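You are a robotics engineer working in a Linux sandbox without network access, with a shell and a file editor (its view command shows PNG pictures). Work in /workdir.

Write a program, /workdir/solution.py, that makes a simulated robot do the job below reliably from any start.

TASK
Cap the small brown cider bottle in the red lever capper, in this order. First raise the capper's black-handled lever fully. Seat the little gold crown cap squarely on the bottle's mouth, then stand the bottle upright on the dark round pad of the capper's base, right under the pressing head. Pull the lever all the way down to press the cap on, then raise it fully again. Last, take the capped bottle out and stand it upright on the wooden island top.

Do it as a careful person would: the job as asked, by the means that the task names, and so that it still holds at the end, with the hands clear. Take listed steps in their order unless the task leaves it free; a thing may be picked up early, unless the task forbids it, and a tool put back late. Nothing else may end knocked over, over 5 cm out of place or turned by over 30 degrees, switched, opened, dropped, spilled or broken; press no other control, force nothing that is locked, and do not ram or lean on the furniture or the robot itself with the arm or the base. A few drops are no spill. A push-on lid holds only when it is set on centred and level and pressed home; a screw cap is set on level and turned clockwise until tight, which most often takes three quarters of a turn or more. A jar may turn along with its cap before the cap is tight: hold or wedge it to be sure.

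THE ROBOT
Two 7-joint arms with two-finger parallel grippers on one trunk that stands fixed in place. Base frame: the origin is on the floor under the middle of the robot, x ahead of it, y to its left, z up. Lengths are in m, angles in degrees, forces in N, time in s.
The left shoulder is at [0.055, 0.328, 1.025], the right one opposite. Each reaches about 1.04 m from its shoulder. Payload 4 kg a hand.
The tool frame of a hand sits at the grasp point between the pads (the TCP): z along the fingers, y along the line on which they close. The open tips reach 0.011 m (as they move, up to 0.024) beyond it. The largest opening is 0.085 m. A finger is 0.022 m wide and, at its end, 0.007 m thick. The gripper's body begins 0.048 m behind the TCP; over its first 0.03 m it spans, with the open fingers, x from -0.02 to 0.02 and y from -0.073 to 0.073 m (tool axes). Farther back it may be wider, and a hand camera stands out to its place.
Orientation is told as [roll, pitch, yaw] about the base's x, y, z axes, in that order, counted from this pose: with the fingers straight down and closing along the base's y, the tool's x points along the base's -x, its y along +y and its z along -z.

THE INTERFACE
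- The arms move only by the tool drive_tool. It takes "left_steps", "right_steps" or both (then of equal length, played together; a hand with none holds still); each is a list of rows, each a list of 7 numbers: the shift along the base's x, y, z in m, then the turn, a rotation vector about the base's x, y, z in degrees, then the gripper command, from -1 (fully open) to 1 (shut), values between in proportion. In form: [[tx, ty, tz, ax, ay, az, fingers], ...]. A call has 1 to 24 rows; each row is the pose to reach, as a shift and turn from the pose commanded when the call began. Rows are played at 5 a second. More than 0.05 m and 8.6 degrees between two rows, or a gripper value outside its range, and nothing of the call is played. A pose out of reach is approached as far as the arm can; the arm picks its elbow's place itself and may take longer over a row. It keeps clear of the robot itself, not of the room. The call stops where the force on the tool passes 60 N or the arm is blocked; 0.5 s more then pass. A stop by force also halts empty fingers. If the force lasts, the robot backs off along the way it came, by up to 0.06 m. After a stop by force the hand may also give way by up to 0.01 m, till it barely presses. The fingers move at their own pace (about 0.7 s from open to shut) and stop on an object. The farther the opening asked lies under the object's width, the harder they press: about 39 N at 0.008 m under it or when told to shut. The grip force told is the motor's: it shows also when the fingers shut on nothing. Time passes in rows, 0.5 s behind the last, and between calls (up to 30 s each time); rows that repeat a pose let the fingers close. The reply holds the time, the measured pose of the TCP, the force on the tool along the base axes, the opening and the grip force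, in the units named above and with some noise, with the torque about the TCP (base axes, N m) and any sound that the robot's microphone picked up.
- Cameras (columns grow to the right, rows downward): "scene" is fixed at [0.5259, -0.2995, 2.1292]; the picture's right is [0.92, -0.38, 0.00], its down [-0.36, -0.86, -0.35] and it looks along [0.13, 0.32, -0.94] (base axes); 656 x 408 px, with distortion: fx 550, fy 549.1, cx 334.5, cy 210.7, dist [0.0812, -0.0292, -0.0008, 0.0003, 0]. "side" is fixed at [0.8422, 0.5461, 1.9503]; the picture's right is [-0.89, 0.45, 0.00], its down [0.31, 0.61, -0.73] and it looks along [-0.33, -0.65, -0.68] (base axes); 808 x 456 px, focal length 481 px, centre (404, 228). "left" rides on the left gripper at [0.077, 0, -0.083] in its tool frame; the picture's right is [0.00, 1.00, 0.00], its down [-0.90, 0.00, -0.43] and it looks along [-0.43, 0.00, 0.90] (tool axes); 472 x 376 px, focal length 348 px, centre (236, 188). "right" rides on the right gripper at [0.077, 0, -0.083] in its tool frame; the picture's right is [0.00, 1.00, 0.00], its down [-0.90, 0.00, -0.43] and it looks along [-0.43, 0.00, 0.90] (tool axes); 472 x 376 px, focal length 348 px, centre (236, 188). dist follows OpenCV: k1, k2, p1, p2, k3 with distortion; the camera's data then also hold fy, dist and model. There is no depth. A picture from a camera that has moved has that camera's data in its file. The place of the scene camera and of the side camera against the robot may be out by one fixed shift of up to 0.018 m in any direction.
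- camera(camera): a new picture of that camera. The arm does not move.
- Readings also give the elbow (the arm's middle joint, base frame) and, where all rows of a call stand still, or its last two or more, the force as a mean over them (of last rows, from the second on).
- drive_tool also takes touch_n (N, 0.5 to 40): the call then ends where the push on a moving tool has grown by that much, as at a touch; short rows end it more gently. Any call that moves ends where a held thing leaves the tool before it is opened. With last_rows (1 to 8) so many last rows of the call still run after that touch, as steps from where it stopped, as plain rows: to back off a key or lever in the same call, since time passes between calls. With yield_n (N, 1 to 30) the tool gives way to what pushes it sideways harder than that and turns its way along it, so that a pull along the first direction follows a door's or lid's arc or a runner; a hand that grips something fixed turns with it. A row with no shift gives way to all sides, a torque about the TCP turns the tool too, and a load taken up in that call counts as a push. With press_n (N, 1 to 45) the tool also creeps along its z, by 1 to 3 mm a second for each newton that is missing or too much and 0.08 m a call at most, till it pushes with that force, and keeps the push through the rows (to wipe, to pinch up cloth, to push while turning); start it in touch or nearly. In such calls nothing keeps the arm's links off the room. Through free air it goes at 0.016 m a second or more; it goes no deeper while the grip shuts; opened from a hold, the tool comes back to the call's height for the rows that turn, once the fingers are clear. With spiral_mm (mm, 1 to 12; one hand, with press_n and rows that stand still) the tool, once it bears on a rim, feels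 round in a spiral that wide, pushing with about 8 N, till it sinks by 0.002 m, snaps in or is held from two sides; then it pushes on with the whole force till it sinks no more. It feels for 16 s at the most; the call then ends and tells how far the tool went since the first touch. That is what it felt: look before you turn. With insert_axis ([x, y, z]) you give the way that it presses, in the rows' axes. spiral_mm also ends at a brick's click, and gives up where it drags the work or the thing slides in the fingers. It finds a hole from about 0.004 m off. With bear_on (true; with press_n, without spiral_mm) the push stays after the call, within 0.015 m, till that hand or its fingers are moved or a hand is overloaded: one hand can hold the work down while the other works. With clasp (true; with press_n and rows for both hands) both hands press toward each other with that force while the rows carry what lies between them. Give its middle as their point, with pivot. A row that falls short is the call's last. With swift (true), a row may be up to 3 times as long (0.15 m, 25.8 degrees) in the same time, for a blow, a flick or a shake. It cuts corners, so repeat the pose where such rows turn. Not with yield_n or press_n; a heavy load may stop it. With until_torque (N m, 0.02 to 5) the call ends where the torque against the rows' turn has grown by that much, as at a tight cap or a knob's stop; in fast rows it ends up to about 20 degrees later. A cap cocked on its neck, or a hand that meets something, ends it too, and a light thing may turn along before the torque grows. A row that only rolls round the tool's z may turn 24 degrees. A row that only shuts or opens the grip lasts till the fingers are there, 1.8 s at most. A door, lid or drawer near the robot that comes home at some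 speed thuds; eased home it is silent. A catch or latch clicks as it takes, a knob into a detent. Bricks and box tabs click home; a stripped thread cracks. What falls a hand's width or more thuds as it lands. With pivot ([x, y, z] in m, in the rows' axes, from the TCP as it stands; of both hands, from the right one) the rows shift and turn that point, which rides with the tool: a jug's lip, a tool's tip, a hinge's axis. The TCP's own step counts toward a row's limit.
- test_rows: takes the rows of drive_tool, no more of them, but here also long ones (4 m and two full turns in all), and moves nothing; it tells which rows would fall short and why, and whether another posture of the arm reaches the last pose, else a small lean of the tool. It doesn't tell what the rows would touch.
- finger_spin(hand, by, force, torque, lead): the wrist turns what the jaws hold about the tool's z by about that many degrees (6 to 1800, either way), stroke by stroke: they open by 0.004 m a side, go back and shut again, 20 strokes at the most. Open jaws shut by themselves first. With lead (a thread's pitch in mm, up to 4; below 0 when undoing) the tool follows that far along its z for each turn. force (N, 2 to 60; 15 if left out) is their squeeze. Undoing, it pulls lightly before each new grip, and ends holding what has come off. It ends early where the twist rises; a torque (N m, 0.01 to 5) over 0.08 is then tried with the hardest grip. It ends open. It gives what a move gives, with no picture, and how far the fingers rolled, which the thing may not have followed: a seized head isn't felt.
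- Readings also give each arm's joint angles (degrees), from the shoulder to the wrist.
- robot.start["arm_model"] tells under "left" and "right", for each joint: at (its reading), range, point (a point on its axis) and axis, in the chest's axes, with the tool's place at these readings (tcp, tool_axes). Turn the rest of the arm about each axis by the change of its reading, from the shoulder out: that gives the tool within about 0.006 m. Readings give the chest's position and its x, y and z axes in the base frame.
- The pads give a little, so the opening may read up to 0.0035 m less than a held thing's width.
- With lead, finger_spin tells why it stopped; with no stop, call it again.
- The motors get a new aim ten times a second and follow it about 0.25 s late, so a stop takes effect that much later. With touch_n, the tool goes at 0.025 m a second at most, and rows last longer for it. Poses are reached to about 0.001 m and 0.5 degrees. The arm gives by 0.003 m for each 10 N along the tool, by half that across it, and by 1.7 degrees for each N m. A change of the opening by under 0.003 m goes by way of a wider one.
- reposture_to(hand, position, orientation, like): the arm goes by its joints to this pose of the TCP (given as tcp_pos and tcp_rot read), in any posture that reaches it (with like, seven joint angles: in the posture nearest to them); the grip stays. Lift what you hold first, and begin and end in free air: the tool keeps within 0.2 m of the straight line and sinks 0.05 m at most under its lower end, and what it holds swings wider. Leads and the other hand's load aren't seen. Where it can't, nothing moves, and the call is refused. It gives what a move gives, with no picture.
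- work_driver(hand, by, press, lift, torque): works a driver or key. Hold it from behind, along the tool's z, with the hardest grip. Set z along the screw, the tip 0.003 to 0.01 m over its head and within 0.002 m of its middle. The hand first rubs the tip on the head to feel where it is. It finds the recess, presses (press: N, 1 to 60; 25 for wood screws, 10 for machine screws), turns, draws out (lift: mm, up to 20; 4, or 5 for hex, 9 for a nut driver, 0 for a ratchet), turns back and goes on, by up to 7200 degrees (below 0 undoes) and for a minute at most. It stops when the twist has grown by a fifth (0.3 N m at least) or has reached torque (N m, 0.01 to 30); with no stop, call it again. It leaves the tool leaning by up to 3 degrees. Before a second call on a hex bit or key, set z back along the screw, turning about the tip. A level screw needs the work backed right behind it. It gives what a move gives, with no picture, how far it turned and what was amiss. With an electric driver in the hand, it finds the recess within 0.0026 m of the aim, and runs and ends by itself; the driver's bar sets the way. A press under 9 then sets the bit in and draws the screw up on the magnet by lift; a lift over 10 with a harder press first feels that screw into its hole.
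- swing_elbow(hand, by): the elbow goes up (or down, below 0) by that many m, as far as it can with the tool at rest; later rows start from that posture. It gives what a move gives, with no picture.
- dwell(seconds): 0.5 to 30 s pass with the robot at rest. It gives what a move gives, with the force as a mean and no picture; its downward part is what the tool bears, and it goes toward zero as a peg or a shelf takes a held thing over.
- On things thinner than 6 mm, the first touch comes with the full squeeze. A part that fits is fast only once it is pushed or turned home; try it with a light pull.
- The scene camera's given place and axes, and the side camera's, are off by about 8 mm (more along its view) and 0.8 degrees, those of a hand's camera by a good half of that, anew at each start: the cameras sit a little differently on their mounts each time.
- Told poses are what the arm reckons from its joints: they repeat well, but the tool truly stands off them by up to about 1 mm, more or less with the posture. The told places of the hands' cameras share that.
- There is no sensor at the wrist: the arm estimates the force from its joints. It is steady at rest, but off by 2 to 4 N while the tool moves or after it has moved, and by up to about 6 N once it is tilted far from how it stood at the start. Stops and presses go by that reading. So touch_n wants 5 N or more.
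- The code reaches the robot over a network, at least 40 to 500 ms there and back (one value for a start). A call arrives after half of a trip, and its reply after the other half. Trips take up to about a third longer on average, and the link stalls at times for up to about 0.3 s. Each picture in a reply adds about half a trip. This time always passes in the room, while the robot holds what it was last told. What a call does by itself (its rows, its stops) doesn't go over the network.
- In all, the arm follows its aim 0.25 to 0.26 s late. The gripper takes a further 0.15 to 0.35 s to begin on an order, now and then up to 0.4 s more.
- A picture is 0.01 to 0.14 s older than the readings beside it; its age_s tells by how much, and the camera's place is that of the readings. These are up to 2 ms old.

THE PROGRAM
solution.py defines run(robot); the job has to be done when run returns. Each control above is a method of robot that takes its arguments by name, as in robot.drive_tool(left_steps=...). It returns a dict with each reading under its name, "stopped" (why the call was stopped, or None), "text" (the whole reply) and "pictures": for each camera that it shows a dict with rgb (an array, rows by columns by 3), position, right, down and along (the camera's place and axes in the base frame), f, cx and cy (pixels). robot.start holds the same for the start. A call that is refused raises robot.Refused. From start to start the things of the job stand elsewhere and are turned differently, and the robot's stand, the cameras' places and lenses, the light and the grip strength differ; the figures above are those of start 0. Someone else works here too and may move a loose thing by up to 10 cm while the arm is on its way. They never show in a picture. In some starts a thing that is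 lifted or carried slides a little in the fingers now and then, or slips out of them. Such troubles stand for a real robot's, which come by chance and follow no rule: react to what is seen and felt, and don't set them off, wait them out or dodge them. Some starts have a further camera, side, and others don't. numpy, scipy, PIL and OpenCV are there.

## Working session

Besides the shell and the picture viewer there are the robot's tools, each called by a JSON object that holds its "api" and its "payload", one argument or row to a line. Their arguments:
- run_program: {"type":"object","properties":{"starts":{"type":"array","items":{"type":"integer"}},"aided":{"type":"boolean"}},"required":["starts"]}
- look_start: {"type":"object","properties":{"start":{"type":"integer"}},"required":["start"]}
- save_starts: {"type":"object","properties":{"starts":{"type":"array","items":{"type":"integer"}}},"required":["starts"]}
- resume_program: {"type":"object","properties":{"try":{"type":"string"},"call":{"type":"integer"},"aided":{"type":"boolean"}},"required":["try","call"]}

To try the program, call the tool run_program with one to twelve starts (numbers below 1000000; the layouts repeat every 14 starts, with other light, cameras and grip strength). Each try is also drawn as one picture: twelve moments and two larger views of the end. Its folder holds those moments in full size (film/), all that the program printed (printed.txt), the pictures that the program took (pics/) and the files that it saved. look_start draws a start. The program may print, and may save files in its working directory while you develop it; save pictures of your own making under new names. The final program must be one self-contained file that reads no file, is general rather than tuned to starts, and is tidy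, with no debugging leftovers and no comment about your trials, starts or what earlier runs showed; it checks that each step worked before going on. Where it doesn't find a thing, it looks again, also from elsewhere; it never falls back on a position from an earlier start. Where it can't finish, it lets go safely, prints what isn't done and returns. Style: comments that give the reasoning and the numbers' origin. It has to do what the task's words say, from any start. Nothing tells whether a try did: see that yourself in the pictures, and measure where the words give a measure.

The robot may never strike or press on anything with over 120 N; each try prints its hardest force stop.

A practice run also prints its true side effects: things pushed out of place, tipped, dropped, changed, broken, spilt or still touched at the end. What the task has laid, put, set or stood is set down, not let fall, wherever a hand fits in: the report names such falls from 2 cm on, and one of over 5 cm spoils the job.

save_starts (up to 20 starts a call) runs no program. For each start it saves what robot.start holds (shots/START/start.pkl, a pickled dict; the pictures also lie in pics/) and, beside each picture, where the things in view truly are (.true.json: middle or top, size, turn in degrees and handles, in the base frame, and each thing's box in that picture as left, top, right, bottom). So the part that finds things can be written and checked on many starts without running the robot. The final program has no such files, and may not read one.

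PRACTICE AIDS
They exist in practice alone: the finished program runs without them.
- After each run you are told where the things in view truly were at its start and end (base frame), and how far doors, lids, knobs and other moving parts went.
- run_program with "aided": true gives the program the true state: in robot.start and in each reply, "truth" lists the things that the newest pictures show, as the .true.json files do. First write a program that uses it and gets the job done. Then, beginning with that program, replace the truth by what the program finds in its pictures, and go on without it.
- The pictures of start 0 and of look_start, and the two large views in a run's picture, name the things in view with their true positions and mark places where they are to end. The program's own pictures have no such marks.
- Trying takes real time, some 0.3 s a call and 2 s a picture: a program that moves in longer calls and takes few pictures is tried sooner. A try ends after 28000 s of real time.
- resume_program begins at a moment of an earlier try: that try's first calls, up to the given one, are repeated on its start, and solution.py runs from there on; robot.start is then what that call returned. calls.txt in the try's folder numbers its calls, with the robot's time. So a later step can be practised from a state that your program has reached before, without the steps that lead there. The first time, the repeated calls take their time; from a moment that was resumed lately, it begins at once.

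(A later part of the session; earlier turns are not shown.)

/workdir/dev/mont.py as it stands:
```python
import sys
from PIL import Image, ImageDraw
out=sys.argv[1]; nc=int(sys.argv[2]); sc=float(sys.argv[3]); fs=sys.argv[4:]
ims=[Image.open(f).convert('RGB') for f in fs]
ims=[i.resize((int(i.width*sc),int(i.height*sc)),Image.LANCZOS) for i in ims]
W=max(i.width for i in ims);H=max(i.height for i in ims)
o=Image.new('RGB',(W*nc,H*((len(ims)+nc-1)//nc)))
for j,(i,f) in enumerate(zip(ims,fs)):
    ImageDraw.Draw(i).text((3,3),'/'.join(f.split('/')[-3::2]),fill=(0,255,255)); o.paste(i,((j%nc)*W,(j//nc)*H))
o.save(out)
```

```bash
cd /workdir; sed -n 3,26p runs/011_start10/printed.txt | cut -c1-220; echo; sed -n 3,12p runs/011_start9/printed.txt | cut -c1-220; tail -32 runs/011_start10/calls.txt | head -3; python3 dev/mont.py pics/a.png 4 0.8 $(ls runs/011_start10/pics/*.png | grep -v /000_ | grep -v scene | sed -n '1,2p;7,16p')
```

```text
survey [('lever', [0.73, -0.145, 1.13], 10.0), ('n cap', [0.63, -0.107, 0.863], 0), ('ottle', [0.631, 0.13, 0.98], 0)] 0.0851
pre t 26.1 right [0.6572, -0.0975, 1.1261] [89.1, -1.8, -62.0] F [-1.2, 1.0, 1.3] T [-0.28, 0.06, -0.56] w 0.0851 0.0 J [38, 27, 31, 126, 20, -65, 69] err [ 0.5  0.9 -0.5]
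top t 36.4 right [0.7273, -0.3079, 1.4087] [-166.5, 61.1, 12.0] F [-1.4, 2.2, 1.6] T [-0.15, 0.11, -0.05] w 0.0288 1.0 J [16, 18, 14, 104, -9, -59, -4] err [-0.1  1.1  0.1]
RS t 44.9 right [0.4599, -0.27, 1.2994] [0.1, 58.0, -161.9] F [-0.8, 0.6, 0.5] T [-0.03, -0.2, -0.37] w 0.0851 0.0 J [33, -26, 19, 104, 3, 43, 6] err [-0.1  0.  -0.6]
raised [('lever', [0.73, -0.3, 1.325], -88.0), ('n cap', [0.63, -0.107, 0.863], 0), ('ottle', [0.631, 0.13, 0.98], 0)] 0.0851
table t 58.9 left [0.628, -0.1807, 0.8859] [0.0, 25.2, 159.9] F [-1.6, 2.1, 3.7] T [-0.19, -0.18, -0.06] w 0.04 0.5 J [41, 56, -14, 53, 29, 52, -40] err [0.8 0.3 5.2]
gripped t 63.1 left [0.6275, -0.1808, 0.888] [-0.1, 25.1, 159.9] F [0.0, 1.2, 1.4] T [-0.25, -0.28, -0.09] w 0.0308 32.1 J [41, 56, -14, 52, 29, 52, -40] err [0.3 0.2 1.1]
cap lifted [('lever', [0.73, -0.3, 1.325], -88.0), ('n cap', [0.63, -0.181, 0.892], 1), ('ottle', [0.631, 0.13, 0.98], 0)] 0.0308
left hand out of reach, approached as far as the arm can row 6 (row 6: joint 4 at its end (1 is at the shoulder); short by 0.025 m and 0.0 degrees)
carried [('lever', [0.73, -0.3, 1.325], -88.0), ('n cap', [0.596, 0.144, 1.101], 1), ('ottle', [0.631, 0.13, 0.98], 0)] 0.0308
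seat t 77.4 left [0.6274, 0.1326, 1.0646] [0.1, 25.3, 159.9] F [-1.0, -0.8, 1.6] T [0.11, -0.26, 0.14] w 0.0308 31.8 J [8, 24, -17, 80, 10, 53, -6] err [ -0.8   1.6 -60.3]
seated [('lever', [0.73, -0.3, 1.325], -88.0), ('n cap', [0.591, 0.233, 0.003], 180), ('ottle', [0.631, 0.13, 0.98], 0)] 0.0504
in t 96.5 left [0.5743, 0.2106, 0.9199] [0.5, 75.6, 125.4] F [1.9, -3.4, 3.4] T [0.43, -0.25, 0.1] w 0.0851 0.0 J [113, -84, 104, 124, 33, -2, 60] err [ -1.3   1.5 -61. ]
left hand out of reach, approached as far as the arm can row 24 (row 24: joint 1 at its end (1 is at the shoulder); short by 0.004 m and 0.0 degrees)
left hand out of reach, approached as far as the arm can row 1 (row 1: joint 1 at its end (1 is at the shoulder); short by 0.015 m and 0.0 degrees)
in over [('lever', [0.73, -0.3, 1.325], -88.0), ('n cap', [0.591, 0.233, 0.003], 180), ('ottle', [0.725, -0.206, 1.014], 0)] 0.0608
down t 115.2 left [0.722, -0.2001, 0.9154] [0.7, 75.4, 125.6] F [2.0, -3.1, 4.9] T [0.29, -0.17, 0.1] w 0.0608 35.1 J [175, -93, 93, 82, -25, -24, 114] err [ -5.8  18.7 -57.6]
in done [('lever', [0.73, -0.3, 1.325], -88.0), ('n cap', [0.591, 0.233, 0.003], 180), ('ottle', [0.725, -0.205, 1.0], 0)] 0.0851
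STOP stopped in row 11 (right hand): the force on the tool changed by as much as was asked; the commanded pose now lies on the row's line, as far along as the tool got
touch t 143.4 right [0.7274, -0.0588, 1.145] [90.8, 1.4, -62.0] F [-1.5, -0.9, 3.9] T [-0.21, 0.15, -0.3] w 0.0291 1.5 J [37, 33, 27, 111, 17, -56, 64] err [0. 0. 0.]
press t 146.2 right [0.7281, -0.0588, 1.1431] [92.5, 1.1, -62.0] F [0.2, -0.3, 22.5] T [-0.15, 0.19, -0.38] w 0.0316 10.1 J [36, 34, 27, 111, 16, -59, 65] err [ 0.7  0.  -1.9]
press [('lever', [0.73, -0.143, 1.146], 4.6), ('n cap', [0.591, 0.233, 0.003], 180), ('ottle', [0.725, -0.205, 1.0], 0)] 0.0851
top t 153.7 right [0.7262, -0.307, 1.3894] [-168.9, 61.3, 11.7] F [-1.7, 3.9, 2.9] T [-0.17, 0.23, -0.21] w 0.0297 1.6 J [12, 19, 11, 106, -4, -63, -6] err [ -1.2   2.  -19.2]
RS t 162.4 right [0.4588, -0.2699, 1.2809] [-1.4, 58.2, -161.1] F [-0.1, -0.2, 1.0] T [0.05, -0.19, 0.01] w 0.0848 0.1 J [51, -30, 28, 107, 19, 42, -7] err [ -1.2   0.1 -19.1]

survey [('lever', [0.678, -0.033, 1.13], 10.0), ('n cap', [0.552, -0.003, 0.863], 0), ('ottle', [0.595, 0.257, 0.98], 0)] 0.0851
pre t 26.1 right [0.6046, 0.0134, 1.126] [89.0, -1.8, -62.0] F [-1.2, -0.7, 2.2] T [0.0, 0.23, -0.03] w 0.0851 0.0 J [48, 26, 16, 125, -7, -59, 88] err [-0.1 -0.2 -0.6]
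top t 36.6 right [0.6753, -0.196, 1.4087] [-166.7, 61.4, 11.9] F [-0.3, 1.0, 1.1] T [-0.12, 0.22, 0.09] w 0.0291 1.9 J [26, 15, 3, 108, -26, -65, 17] err [-0.1  1.   0.1]
RS t 44.9 right [0.4598, -0.2704, 1.2997] [-0.2, 58.0, -162.1] F [-0.3, -0.5, 2.0] T [-0.09, 0.28, 0.04] w 0.0851 0.0 J [30, -25, 18, 104, 0, 43, 9] err [-0.2 -0.4 -0.3]
raised [('lever', [0.678, -0.188, 1.325], -88.0), ('n cap', [0.552, -0.003, 0.863], 0), ('ottle', [0.595, 0.257, 0.98], 0)] 0.0851
table t 57.0 left [0.5498, -0.0018, 0.8852] [0.0, 25.2, 160.1] F [-0.3, 0.0, 7.2] T [0.3, 0.53, -0.11] w 0.04 0.0 J [33, 34, -7, 98, 27, 26, -41] err [0.6 0.2 4.5]
gripped t 60.6 left [0.5498, -0.002, 0.8863] [-0.1, 25.1, 160.1] F [0.8, -0.6, -1.5] T [0.19, 0.12, -0.17] w 0.0307 20.1 J [33, 34, -7, 98, 27, 27, -40] err [ 0.6 -0.   0.1]
cap lifted [('lever', [0.678, -0.188, 1.325], -88.0), ('n cap', [0.552, -0.004, 0.893], 0), ('ottle', [0.595, 0.257, 0.98], 0)] 0.0307
carried [('lever', [0.678, -0.188, 1.325], -88.0), ('n cap', [0.562, 0.268, 1.163], 0), ('ottle', [0.595, 0.257, 0.98], 0)] 0.0307
seat t 73.3 left [0.593, 0.2579, 1.1264] [-0.1, 25.1, 160.1] F [1.0, -1.3, 4.2] T [0.29, 0.22, 0.03] w 0.0307 20.2 J [-4, 14, -10, 82, -4, 61, 16] err [ 0.8 -0.1  2.2]
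69 133.4 s drive_tool
70 135.5 s drive_tool
71 140.2 s drive_tool
```

View /workdir/pics/a.png

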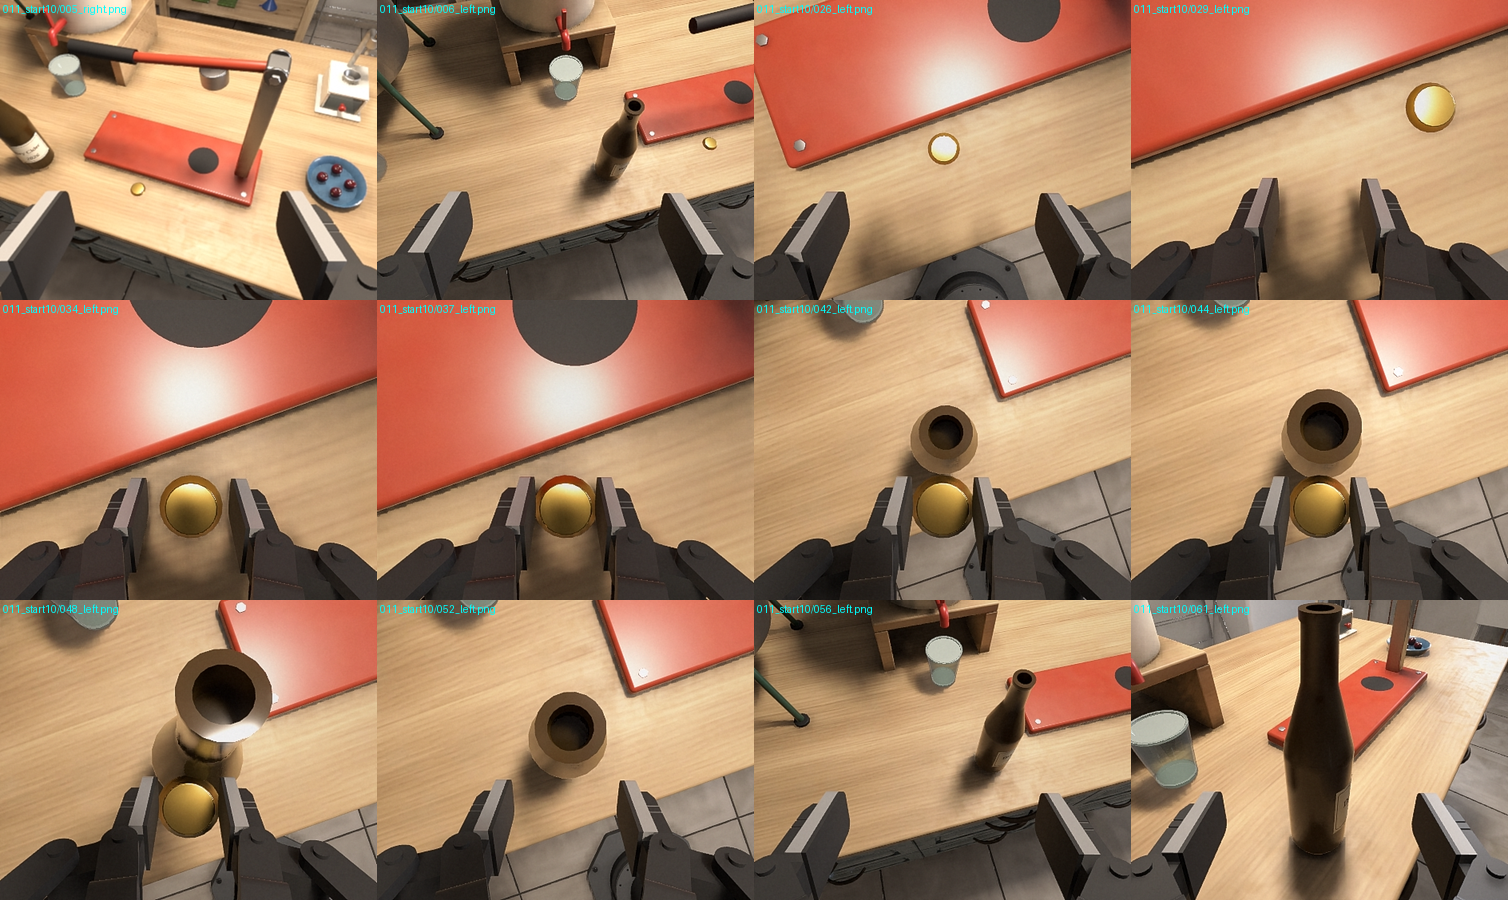

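```bash
cd /workdir; ls; ls dev runs; cat dev/base.py; cat dev/e2h.py
```

```text
dev
pics
runs
shots
solution.py
start0
tab.py
dev:
base.py
crop.py
e1.py
e2.py
e2h.py
e3.py
e4.py
e5.py
k2.py
k3.py
kin.py
mont.py

runs:
002_start0
003_start0
004_start0
005_start0
006_start0
007_start0
008_start0
009_start10
009_start7
009_start9
010_start7
011_start10
011_start7
011_start9
import numpy as np, cv2, json, pickle, time
from scipy.spatial.transform import Rotation as Rot
R0=np.diag([-1.,1.,-1.])
def rot_of(rpy): return Rot.from_euler('xyz',rpy,degrees=True).as_matrix()@R0
def frame(z,xhint):
    z=np.array(z,float); z/=np.linalg.norm(z); x=np.array(xhint,float); x=x-z*(x@z); x/=np.linalg.norm(x)
    return np.column_stack([x,np.cross(z,x),z])
CAM_P=np.array([0.077,0,-0.083]); a=np.radians(25.5)
CAM_R=np.column_stack([[0,1,0],[-np.cos(a),0,-np.sin(a)],[-np.sin(a),0,np.cos(a)]])
def tool(az,dip,roll=0):
    a,d=np.radians([az,dip]); z=np.array([np.cos(a)*np.cos(d),np.sin(a)*np.cos(d),-np.sin(d)])
    x=np.array([np.cos(a)*np.sin(d),np.sin(a)*np.sin(d),np.cos(d)])
    return np.column_stack([x,np.cross(z,x),z])@Rot.from_euler('z',roll,degrees=True).as_matrix()
def rpy(Q): return [float(v) for v in Rot.from_matrix(Q@R0.T).as_euler('xyz',degrees=True)]
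class Rb:
    def repo(s,h,p,Q,like):
        s.last=s.r.reposture_to(hand=h,position=[float(v) for v in p],orientation=rpy(Q),like=like); s.cmd[h]=(np.array(p,float),Q); s.show(h,'repo')
    def view(s,h,target,Q,dist):
        s.move(h,np.array(target)-Q@CAM_R[:,2]*dist-Q@CAM_P,Q)
    def __init__(s,robot):
        s.r=robot; s.last=robot.start; s.g={'left':-1.,'right':-1.}; s.log=[]; s.cmd={h:s.pose(h) for h in s.g}
    def pose(s,h): return np.array(s.last[h+'_tcp_pos']),rot_of(s.last[h+'_tcp_rot'])
    def show(s,h,tag=''):
        l=s.last; print(tag,'t',l['t'],h,l[h+'_tcp_pos'],l[h+'_tcp_rot'],'F',l[h+'_wrist_force'],'T',l[h+'_torque'],'w',l[h+'_width'],l[h+'_gripper_force'],'J',np.round(l[h+'_joint angles']).astype(int).tolist(),'err',((s.pose(h)[0]-s.cmd[h][0])*1000).round(1))
    def rows(s,h,poses,g=None,**kw):
        if g is not None: s.g[h]=g
        for i in range(0,len(poses),24):
            p0,Q0=s.cmd[h]
            rows=[[*map(float,p-p0),*map(float,Rot.from_matrix(Q@Q0.T).as_rotvec(degrees=True)),s.g[h]] for p,Q in poses[i:i+24]]
            s.last=s.r.drive_tool(**{h+'_steps':rows},**kw)
            for k in s.last:
                if 'reach' in k: print(k,s.last[k])
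            s.cmd[h]=poses[i:i+24][-1]
            if s.last['stopped']: print('STOP',s.last['stopped']); s.cmd[h]=s.pose(h); break
        return s.last
    def move(s,h,p,Q=None,g=None,v=0.04,w=7.,**kw):
        p0,Q0=s.cmd[h]; Q=Q0 if Q is None else Q; p=np.array(p,float)
        rv=Rot.from_matrix(Q@Q0.T).as_rotvec()
        n=int(max(1,np.ceil(np.linalg.norm(p-p0)/v),np.ceil(np.degrees(np.linalg.norm(rv))/w)))
        return s.rows(h,[(p0+(p-p0)*k/n,Rot.from_rotvec(rv*k/n).as_matrix()@Q0) for k in range(1,n+1)],g,**kw)
    def grip(s,h,g):
        s.g[h]=g; s.last=s.r.drive_tool(**{h+'_steps':[[0,0,0,0,0,0,g]]*2}); return s.last
    def pic(s,c):
        r=s.r.camera(camera=c); s.log.append(r); return r['pictures'][c]
    def look(s,h,target,along,dist,xhint):
        along=np.array(along,float); along/=np.linalg.norm(along)
        d=-np.array(xhint,float); d-=along*(d@along); d/=np.linalg.norm(d)
        C=np.column_stack([np.cross(d,along),d,along]); Q=C@CAM_R.T
        s.move(h,np.array(target)-along*dist-Q@CAM_P,Q); s.show(h,'look'); return s.pic(h)
def truth(robot):
    t=robot.start['truth']
    if isinstance(t,dict): t=t.get('things',t)
    return {x['name']:x for x in t}
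def lever(piv,e,psi=28,phi=0,sg=1,r=0.25,bend=6):
    e,e2,psi,phi=np.radians([e,e+bend,psi,phi]); u=np.array([0,np.cos(e2),np.sin(e2)]); n=np.array([0,-np.sin(e2),np.cos(e2)]); X=np.array([1.,0,0])
    X2=np.cos(phi)*X-np.sin(phi)*n
    z=np.cos(psi)*X2+np.sin(psi)*u; x=sg*(np.cos(psi)*u-np.sin(psi)*X2)
    return piv+r*np.array([0,np.cos(e),np.sin(e)])-0.003*z,np.column_stack([x,np.cross(z,x),z])
def G(w): return 1-2*w/0.085
def tr(b,names=('bottle capper lever','crown cap','small cider bottle'),c='scene'):
    b.pic(c)
    print('   TRUE',[(t['name'][-5:],t.get('handles',t['centre']),t.get('now',t.get('tilt')),t.get('foot_top_z')) for t in b.log[-1]['truth'] if t['name'] in names])
def now(b,name,key):
    for c in (None,'scene'):
        if c: b.pic(c)
        for t in b.log[-1]['truth']:
            if t['name']==name: return np.array(t[key])
```

```bash
cd /workdir; cat dev/e4.py; cat dev/kin.py; cat dev/mont.py dev/crop.py
```

```text
LS=([.47,.27,1.30],tool(-15,40),[17,-18,10,94,-5,54,10]); LU=([.52,.33,1.43],tool(-10,-22),[10,-18,0,128,0,-40,0])
RS=([.46,-.27,1.30],tool(18,32),[12,-24,5,104,-7,43,10]); RU=([.50,-.27,1.44],tool(10,-22),[12,-20,5,128,6,-40,-4])
def run(robot):
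    b=Rb(robot); D=[]; T=truth(robot)
    def pic(c,tag):
        p=b.pic(c); tt=b.log[-1]['truth']
        for t in tt: T[t['name']]=t
        d=dict(tag=tag,cam=c,pic=p,truth=pickle.loads(pickle.dumps(T)),seen=[t['name'] for t in tt],read={k:v for k,v in b.last.items() if k not in('pictures','truth')}); D.append(d)
        pickle.dump(D,open('data.pkl','wb'))
    def upd(): 
        for c in ('scene',): 
            for t in robot.camera(camera=c)['truth']: T[t['name']]=t
    P=lambda n,k:np.array(T[n][k])
    def st(tag): print(tag,[(n[-5:],T[n]['centre'],T[n].get('now',T[n].get('tilt'))) for n in ('bottle capper lever','crown cap','small cider bottle')],b.last['left_width'])
    for h in ('left','right'): D.append(dict(tag='start',cam=h,pic=robot.start['pictures'][h],truth=dict(T),seen=[],read={k:v for k,v in robot.start.items() if k not in('pictures','truth')}))
    b.repo('right',*RS); b.repo('left',*LS); pic('right','survey'); pic('left','survey'); st('survey')
    piv=P('bottle capper lever','pivot')
    b.move('right',*RU[:2]); p,Q=lever(piv,-8); b.move('right',p-0.08*Q[:,2],Q); pic('right','lever_pre'); pic('left','survey2'); b.show('right','pre')
    b.move('right',p,Q,v=0.02); b.grip('right',G(0.029))
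    b.rows('right',[lever(piv,e) for e in np.linspace(-8,88,21)[1:]]+[lever(piv,e) for e in (89.5,90.5,90.5,90.5)]); b.show('right','top')
    b.grip('right',-1); p,Q=b.cmd['right']; b.move('right',p-0.10*Q[:,2]); pic('right','lever_top')
    b.move('right',*RU[:2]); b.move('right',*RS[:2]); b.show('right','RS'); pic('right','survey3'); st('raised')
    Q=tool(-20,65); off=Q@np.array([-0.010,0,0.0215]); fwd=Q[:,2].copy(); fwd[2]=0; fwd/=np.linalg.norm(fwd)
    for attempt in range(3):
        cap=P('crown cap','centre')
        b.move('left',[0.5,cap[1]+0.02,1.22],Q)
        b.view('left',cap,Q,0.27); pic('left','cap_far'); cap=P('crown cap','centre'); b.g['left']=G(0.04)
        b.view('left',cap,Q,0.17); pic('left','cap_near'); cap=P('crown cap','centre')
        pc=cap-off-0.003*fwd; pc[2]=0.86-off[2]
        b.move('left',pc+[0,0,0.01]); b.move('left',pc-[0,0,0.003],v=0.004); b.show('left','table')
        pc[2]=b.pose('left')[0][2]+0.001; b.move('left',pc); pic('left','cap_at')
        b.grip('left',G(0.022)); b.show('left','gripped')
        r=b.move('left',pc+[0,0,0.03],v=0.01); pic('left','cap_held'); st('cap lifted')
        if b.last['left_width']<0.027: continue
        mouth=P('small cider bottle mouth','top'); pm=pc+mouth-cap; pm[2]=pc[2]+0.24
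        r=b.move('left',[pc[0],pc[1],pm[2]+0.04])
        if not r['stopped']: r=b.move('left',pm+[0,0,0.06]-0.035*fwd)
        pic('left','mouth_far'); st('carried')
        if b.last['left_width']<0.027 or r['stopped']: pic('right','lost'); st('lost'); continue
        mouth=P('small cider bottle mouth','top'); pm=pc+mouth-cap; pm[2]=pc[2]+0.24
        b.move('left',pm+[0,0,0.02]-0.035*fwd,v=0.02); pic('left','mouth_near')
        b.move('left',pm+[0,0,0.008],v=0.01); b.move('left',pm-[0,0,0.002],v=0.003); b.show('left','seat'); pic('left','seat')
        b.grip('left',G(0.05)); b.move('left',pm+[0,0,0.02],v=0.01); b.move('left',pm+[0,0,0.025]-0.035*fwd,v=0.02); pic('left','seated'); st('seated')
        break
    b.move('left',b.cmd['left'][0]+[-0.04,0,0.06],g=-1); b.move('left',*LS[:2]); pic('left','survey4'); b.move('left',*LU[:2])
    Q=tool(-55,15); b.move('left',[.52,.35,1.28],Q)
    def carry(src,dst,tag):
        pb=src+[0,0,0.095]
        b.move('left',pb-0.12*Q[:,2]+[0,0,0.12],Q); pic('left',tag+'_look'); 
        m=P('small cider bottle','centre'); src=np.r_[m[:2],src[2]]; pb=src+[0,0,0.095]
        b.move('left',pb-0.10*Q[:,2]); pic('left',tag+'_pre'); b.show('left',tag)
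        b.move('left',pb-0.004*Q[:,2],v=0.02); b.grip('left',1); pic('left',tag+'_held')
        p=b.cmd['left'][0]; up=np.array([0,0,0.895-src[2]]); b.move('left',p+up,v=0.005); 
        p2=p+dst-src
        b.move('left',np.r_[p2[:2],(p+up)[2]],v=0.015); pic('left',tag+'_over'); pic('right',tag+'_over'); st(tag+' over')
        b.move('left',p2-[0,0,0.003],v=0.003); b.show('left','down')
        b.grip('left',-1); b.move('left',p2-0.1*Q[:,2],v=0.02); pic('left',tag+'_after'); b.move('left',p2-0.12*Q[:,2]+[0,0,0.12]); pic('left',tag+'_after2'); pic('right',tag+'_after'); st(tag+' done')
    home=P('small cider bottle mouth','top'); home[2]=0.86; pad=P('bottle capper bottle stand','top')
    carry(home,pad,'in')
    b.move('left',[.52,.35,1.2])
    b.move('right',*RU[:2]); piv=P('bottle capper lever','pivot')
    p,Q2=lever(piv,90); b.move('right',p-0.08*Q2[:,2],Q2); b.move('right',p,v=0.02); b.grip('right',G(0.029))
    b.rows('right',[lever(piv,e) for e in np.linspace(90,5,20)[1:]]); b.rows('right',[lever(piv,e) for e in np.arange(4,-7,-1)],touch_n=6); b.show('right','touch')
    b.last=robot.drive_tool(right_steps=[[0,0,0,0,0,0,G(0.029)]]*10,press_n=22,insert_axis=[0,0,-1]); b.show('right','press'); pic('left','pressing'); st('press')
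    b.cmd['right']=b.pose('right'); b.move('right',*lever(piv,2))
    b.rows('right',[lever(piv,e) for e in np.linspace(2,88,21)[1:]]+[lever(piv,e) for e in (89.5,90.5,90.5,90.5)]); b.show('right','top')
    b.grip('right',-1); p,Q2=b.cmd['right']; b.move('right',p-0.10*Q2[:,2]); pic('right','lever_top2')
    b.move('right',*RU[:2]); b.move('right',*RS[:2]); b.show('right','RS'); pic('right','survey5'); st('raised')
    carry(pad,home,'out')
import numpy as np, pickle
from scipy.spatial.transform import Rotation as Rot
from scipy.optimize import least_squares
AM=pickle.load(open('/workdir/shots/0/start.pkl','rb'))['arm_model']
CH=np.array([0,0,1.025])
def fk(h,q,pts=False):
    m=AM[h]; R=np.eye(3); t=np.zeros(3); P=[]
    for a,p,q0,qi in zip(m['axis'],m['point'],m['at'],q):
        a=np.array(a);p=np.array(p); P.append(R@p+t+CH)
        Ri=Rot.from_rotvec(a/np.linalg.norm(a)*np.radians(qi-q0)).as_matrix()
        t=R@(p-Ri@p)+t; R=R@Ri
    out=(R@np.array(m['tcp'])+t+CH,R@np.array(m['tool_axes']).T)
    return out+(np.array(P),) if pts else out
def ik(h,p,Q,like):
    lo,hi=np.array(AM[h]['range']).T
    def f(q):
        a,B=fk(h,q)
        return np.r_[(a-p)*1000,Rot.from_matrix(B@Q.T).as_rotvec()*300,(q-like)*0.01]
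    s=least_squares(f,np.clip(like,lo+1,hi-1),bounds=(lo,hi))
    return s.x,np.linalg.norm(s.fun[:6])
def tool(az,dip,roll=0):
    a,d=np.radians([az,dip]); z=np.array([np.cos(a)*np.cos(d),np.sin(a)*np.cos(d),-np.sin(d)])
    x=np.array([np.cos(a)*np.sin(d),np.sin(a)*np.sin(d),np.cos(d)])
    return np.column_stack([x,np.cross(z,x),z])@Rot.from_euler('z',roll,degrees=True).as_matrix()
if __name__=='__main__':
    np.set_printoptions(precision=3,suppress=True,linewidth=200)
    for h in ('left','right'):
        print(h,fk(h,[0,0,0,90,0,90,0]))
    like=np.array([0,10,0,100,0,30,0.])
    for h,p,Q in [('left',[.6,-.05,.88],tool(-30,55)),('left',[.6,.2,1.12],tool(-10,55)),('left',[.58,.25,.98],tool(-10,15)),('left',[.50,.25,.98],tool(-10,15)),('left',[.77,-.11,1.0],tool(-40,15)),('left',[.73,-.22,1.0],tool(-40,15)),('left',[.86,-.06,1.0],tool(-40,15)),('left',[.818,-.16,1.0],tool(-40,15)),
      ('right',[.77,.07,1.12],tool(0,0,90)),('right',[.77,.07,1.12],tool(0,0,-90)),('right',[.77,-.2,1.42],tool(0,0,0)),('right',[.68,-.2,1.42],tool(0,0,0)),('right',[.58,-.2,1.42],tool(0,0,0)),('right',[.86,.12,1.12],tool(0,0,-90)),('right',[.58,.07,1.12],tool(0,0,-90))]:
        q,e=ik(h,np.array(p),Q,like); print(h,p,q.round(0),round(e,1),fk(h,q,True)[2][3])
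import sys
from PIL import Image, ImageDraw
out=sys.argv[1]; nc=int(sys.argv[2]); sc=float(sys.argv[3]); fs=sys.argv[4:]
ims=[Image.open(f).convert('RGB') for f in fs]
ims=[i.resize((int(i.width*sc),int(i.height*sc)),Image.LANCZOS) for i in ims]
W=max(i.width for i in ims);H=max(i.height for i in ims)
o=Image.new('RGB',(W*nc,H*((len(ims)+nc-1)//nc)))
for j,(i,f) in enumerate(zip(ims,fs)):
    ImageDraw.Draw(i).text((3,3),'/'.join(f.split('/')[-3::2]),fill=(0,255,255)); o.paste(i,((j%nc)*W,(j//nc)*H))
o.save(out)
import sys
from PIL import Image, ImageDraw
# out scale then: file x0 y0 x1 y1 ...
out=sys.argv[1]; sc=int(sys.argv[2]); a=sys.argv[3:]; ims=[]
for i in range(0,len(a),5):
    x0,y0,x1,y1=map(int,a[i+1:i+5]); im=Image.open(a[i]).convert('RGB').crop((x0,y0,x1,y1)).resize(((x1-x0)*sc,(y1-y0)*sc),Image.BICUBIC)
    d=ImageDraw.Draw(im)
    for x in range((x0+19)//20*20,x1,20): d.line([( (x-x0+.5)*sc,0),((x-x0+.5)*sc,6)],fill=(0,255,255)); d.text(((x-x0+.5)*sc+2,6),str(x),fill=(0,255,255))
    for y in range((y0+19)//20*20,y1,20): d.line([(0,(y-y0+.5)*sc),(6,(y-y0+.5)*sc)],fill=(0,255,255)); d.text((8,(y-y0+.5)*sc-5),str(y),fill=(0,255,255))
    ims.append(im)
o=Image.new('RGB',(sum(i.width for i in ims),max(i.height for i in ims))); x=0
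for i in ims: o.paste(i,(x,0)); x+=i.width
o.save(out)
```

```bash
cd /workdir; cat > dev/dm.py <<'E'
import sys,pickle,numpy as np
from PIL import Image, ImageDraw
def load(run): return pickle.load(open(f'/workdir/runs/{run}/data.pkl','rb'))
def sheet(items,out,nc=4,sc=1):
    ims=[]
    for im,lab in items:
        i=Image.fromarray(np.asarray(im).astype('uint8')); i=i.resize((int(i.width*sc),int(i.height*sc)),Image.BICUBIC); ImageDraw.Draw(i).text((3,3),lab,fill=(0,255,255)); ims.append(i)
    W=max(i.width for i in ims);H=max(i.height for i in ims)
    o=Image.new('RGB',(W*nc,H*((len(ims)+nc-1)//nc)))
    for j,i in enumerate(ims): o.paste(i,((j%nc)*W,(j//nc)*H))
    o.save(out)
if __name__=='__main__':
    D=load(sys.argv[1]); a,b=int(sys.argv[2]),int(sys.argv[3])
    sheet([(d['pic']['rgb'],f"{k} {d['cam']} {d['tag']}") for k,d in enumerate(D)][a:b],'/tmp/s.png')
    print(len(D))
E
python dev/dm.py 011_start7 0 16; cp /tmp/s.png /tmp/s1.png;  python dev/dm.py 011_start7 16 36; cp /tmp/s.png /tmp/s2.png
```

```text
36
36
```

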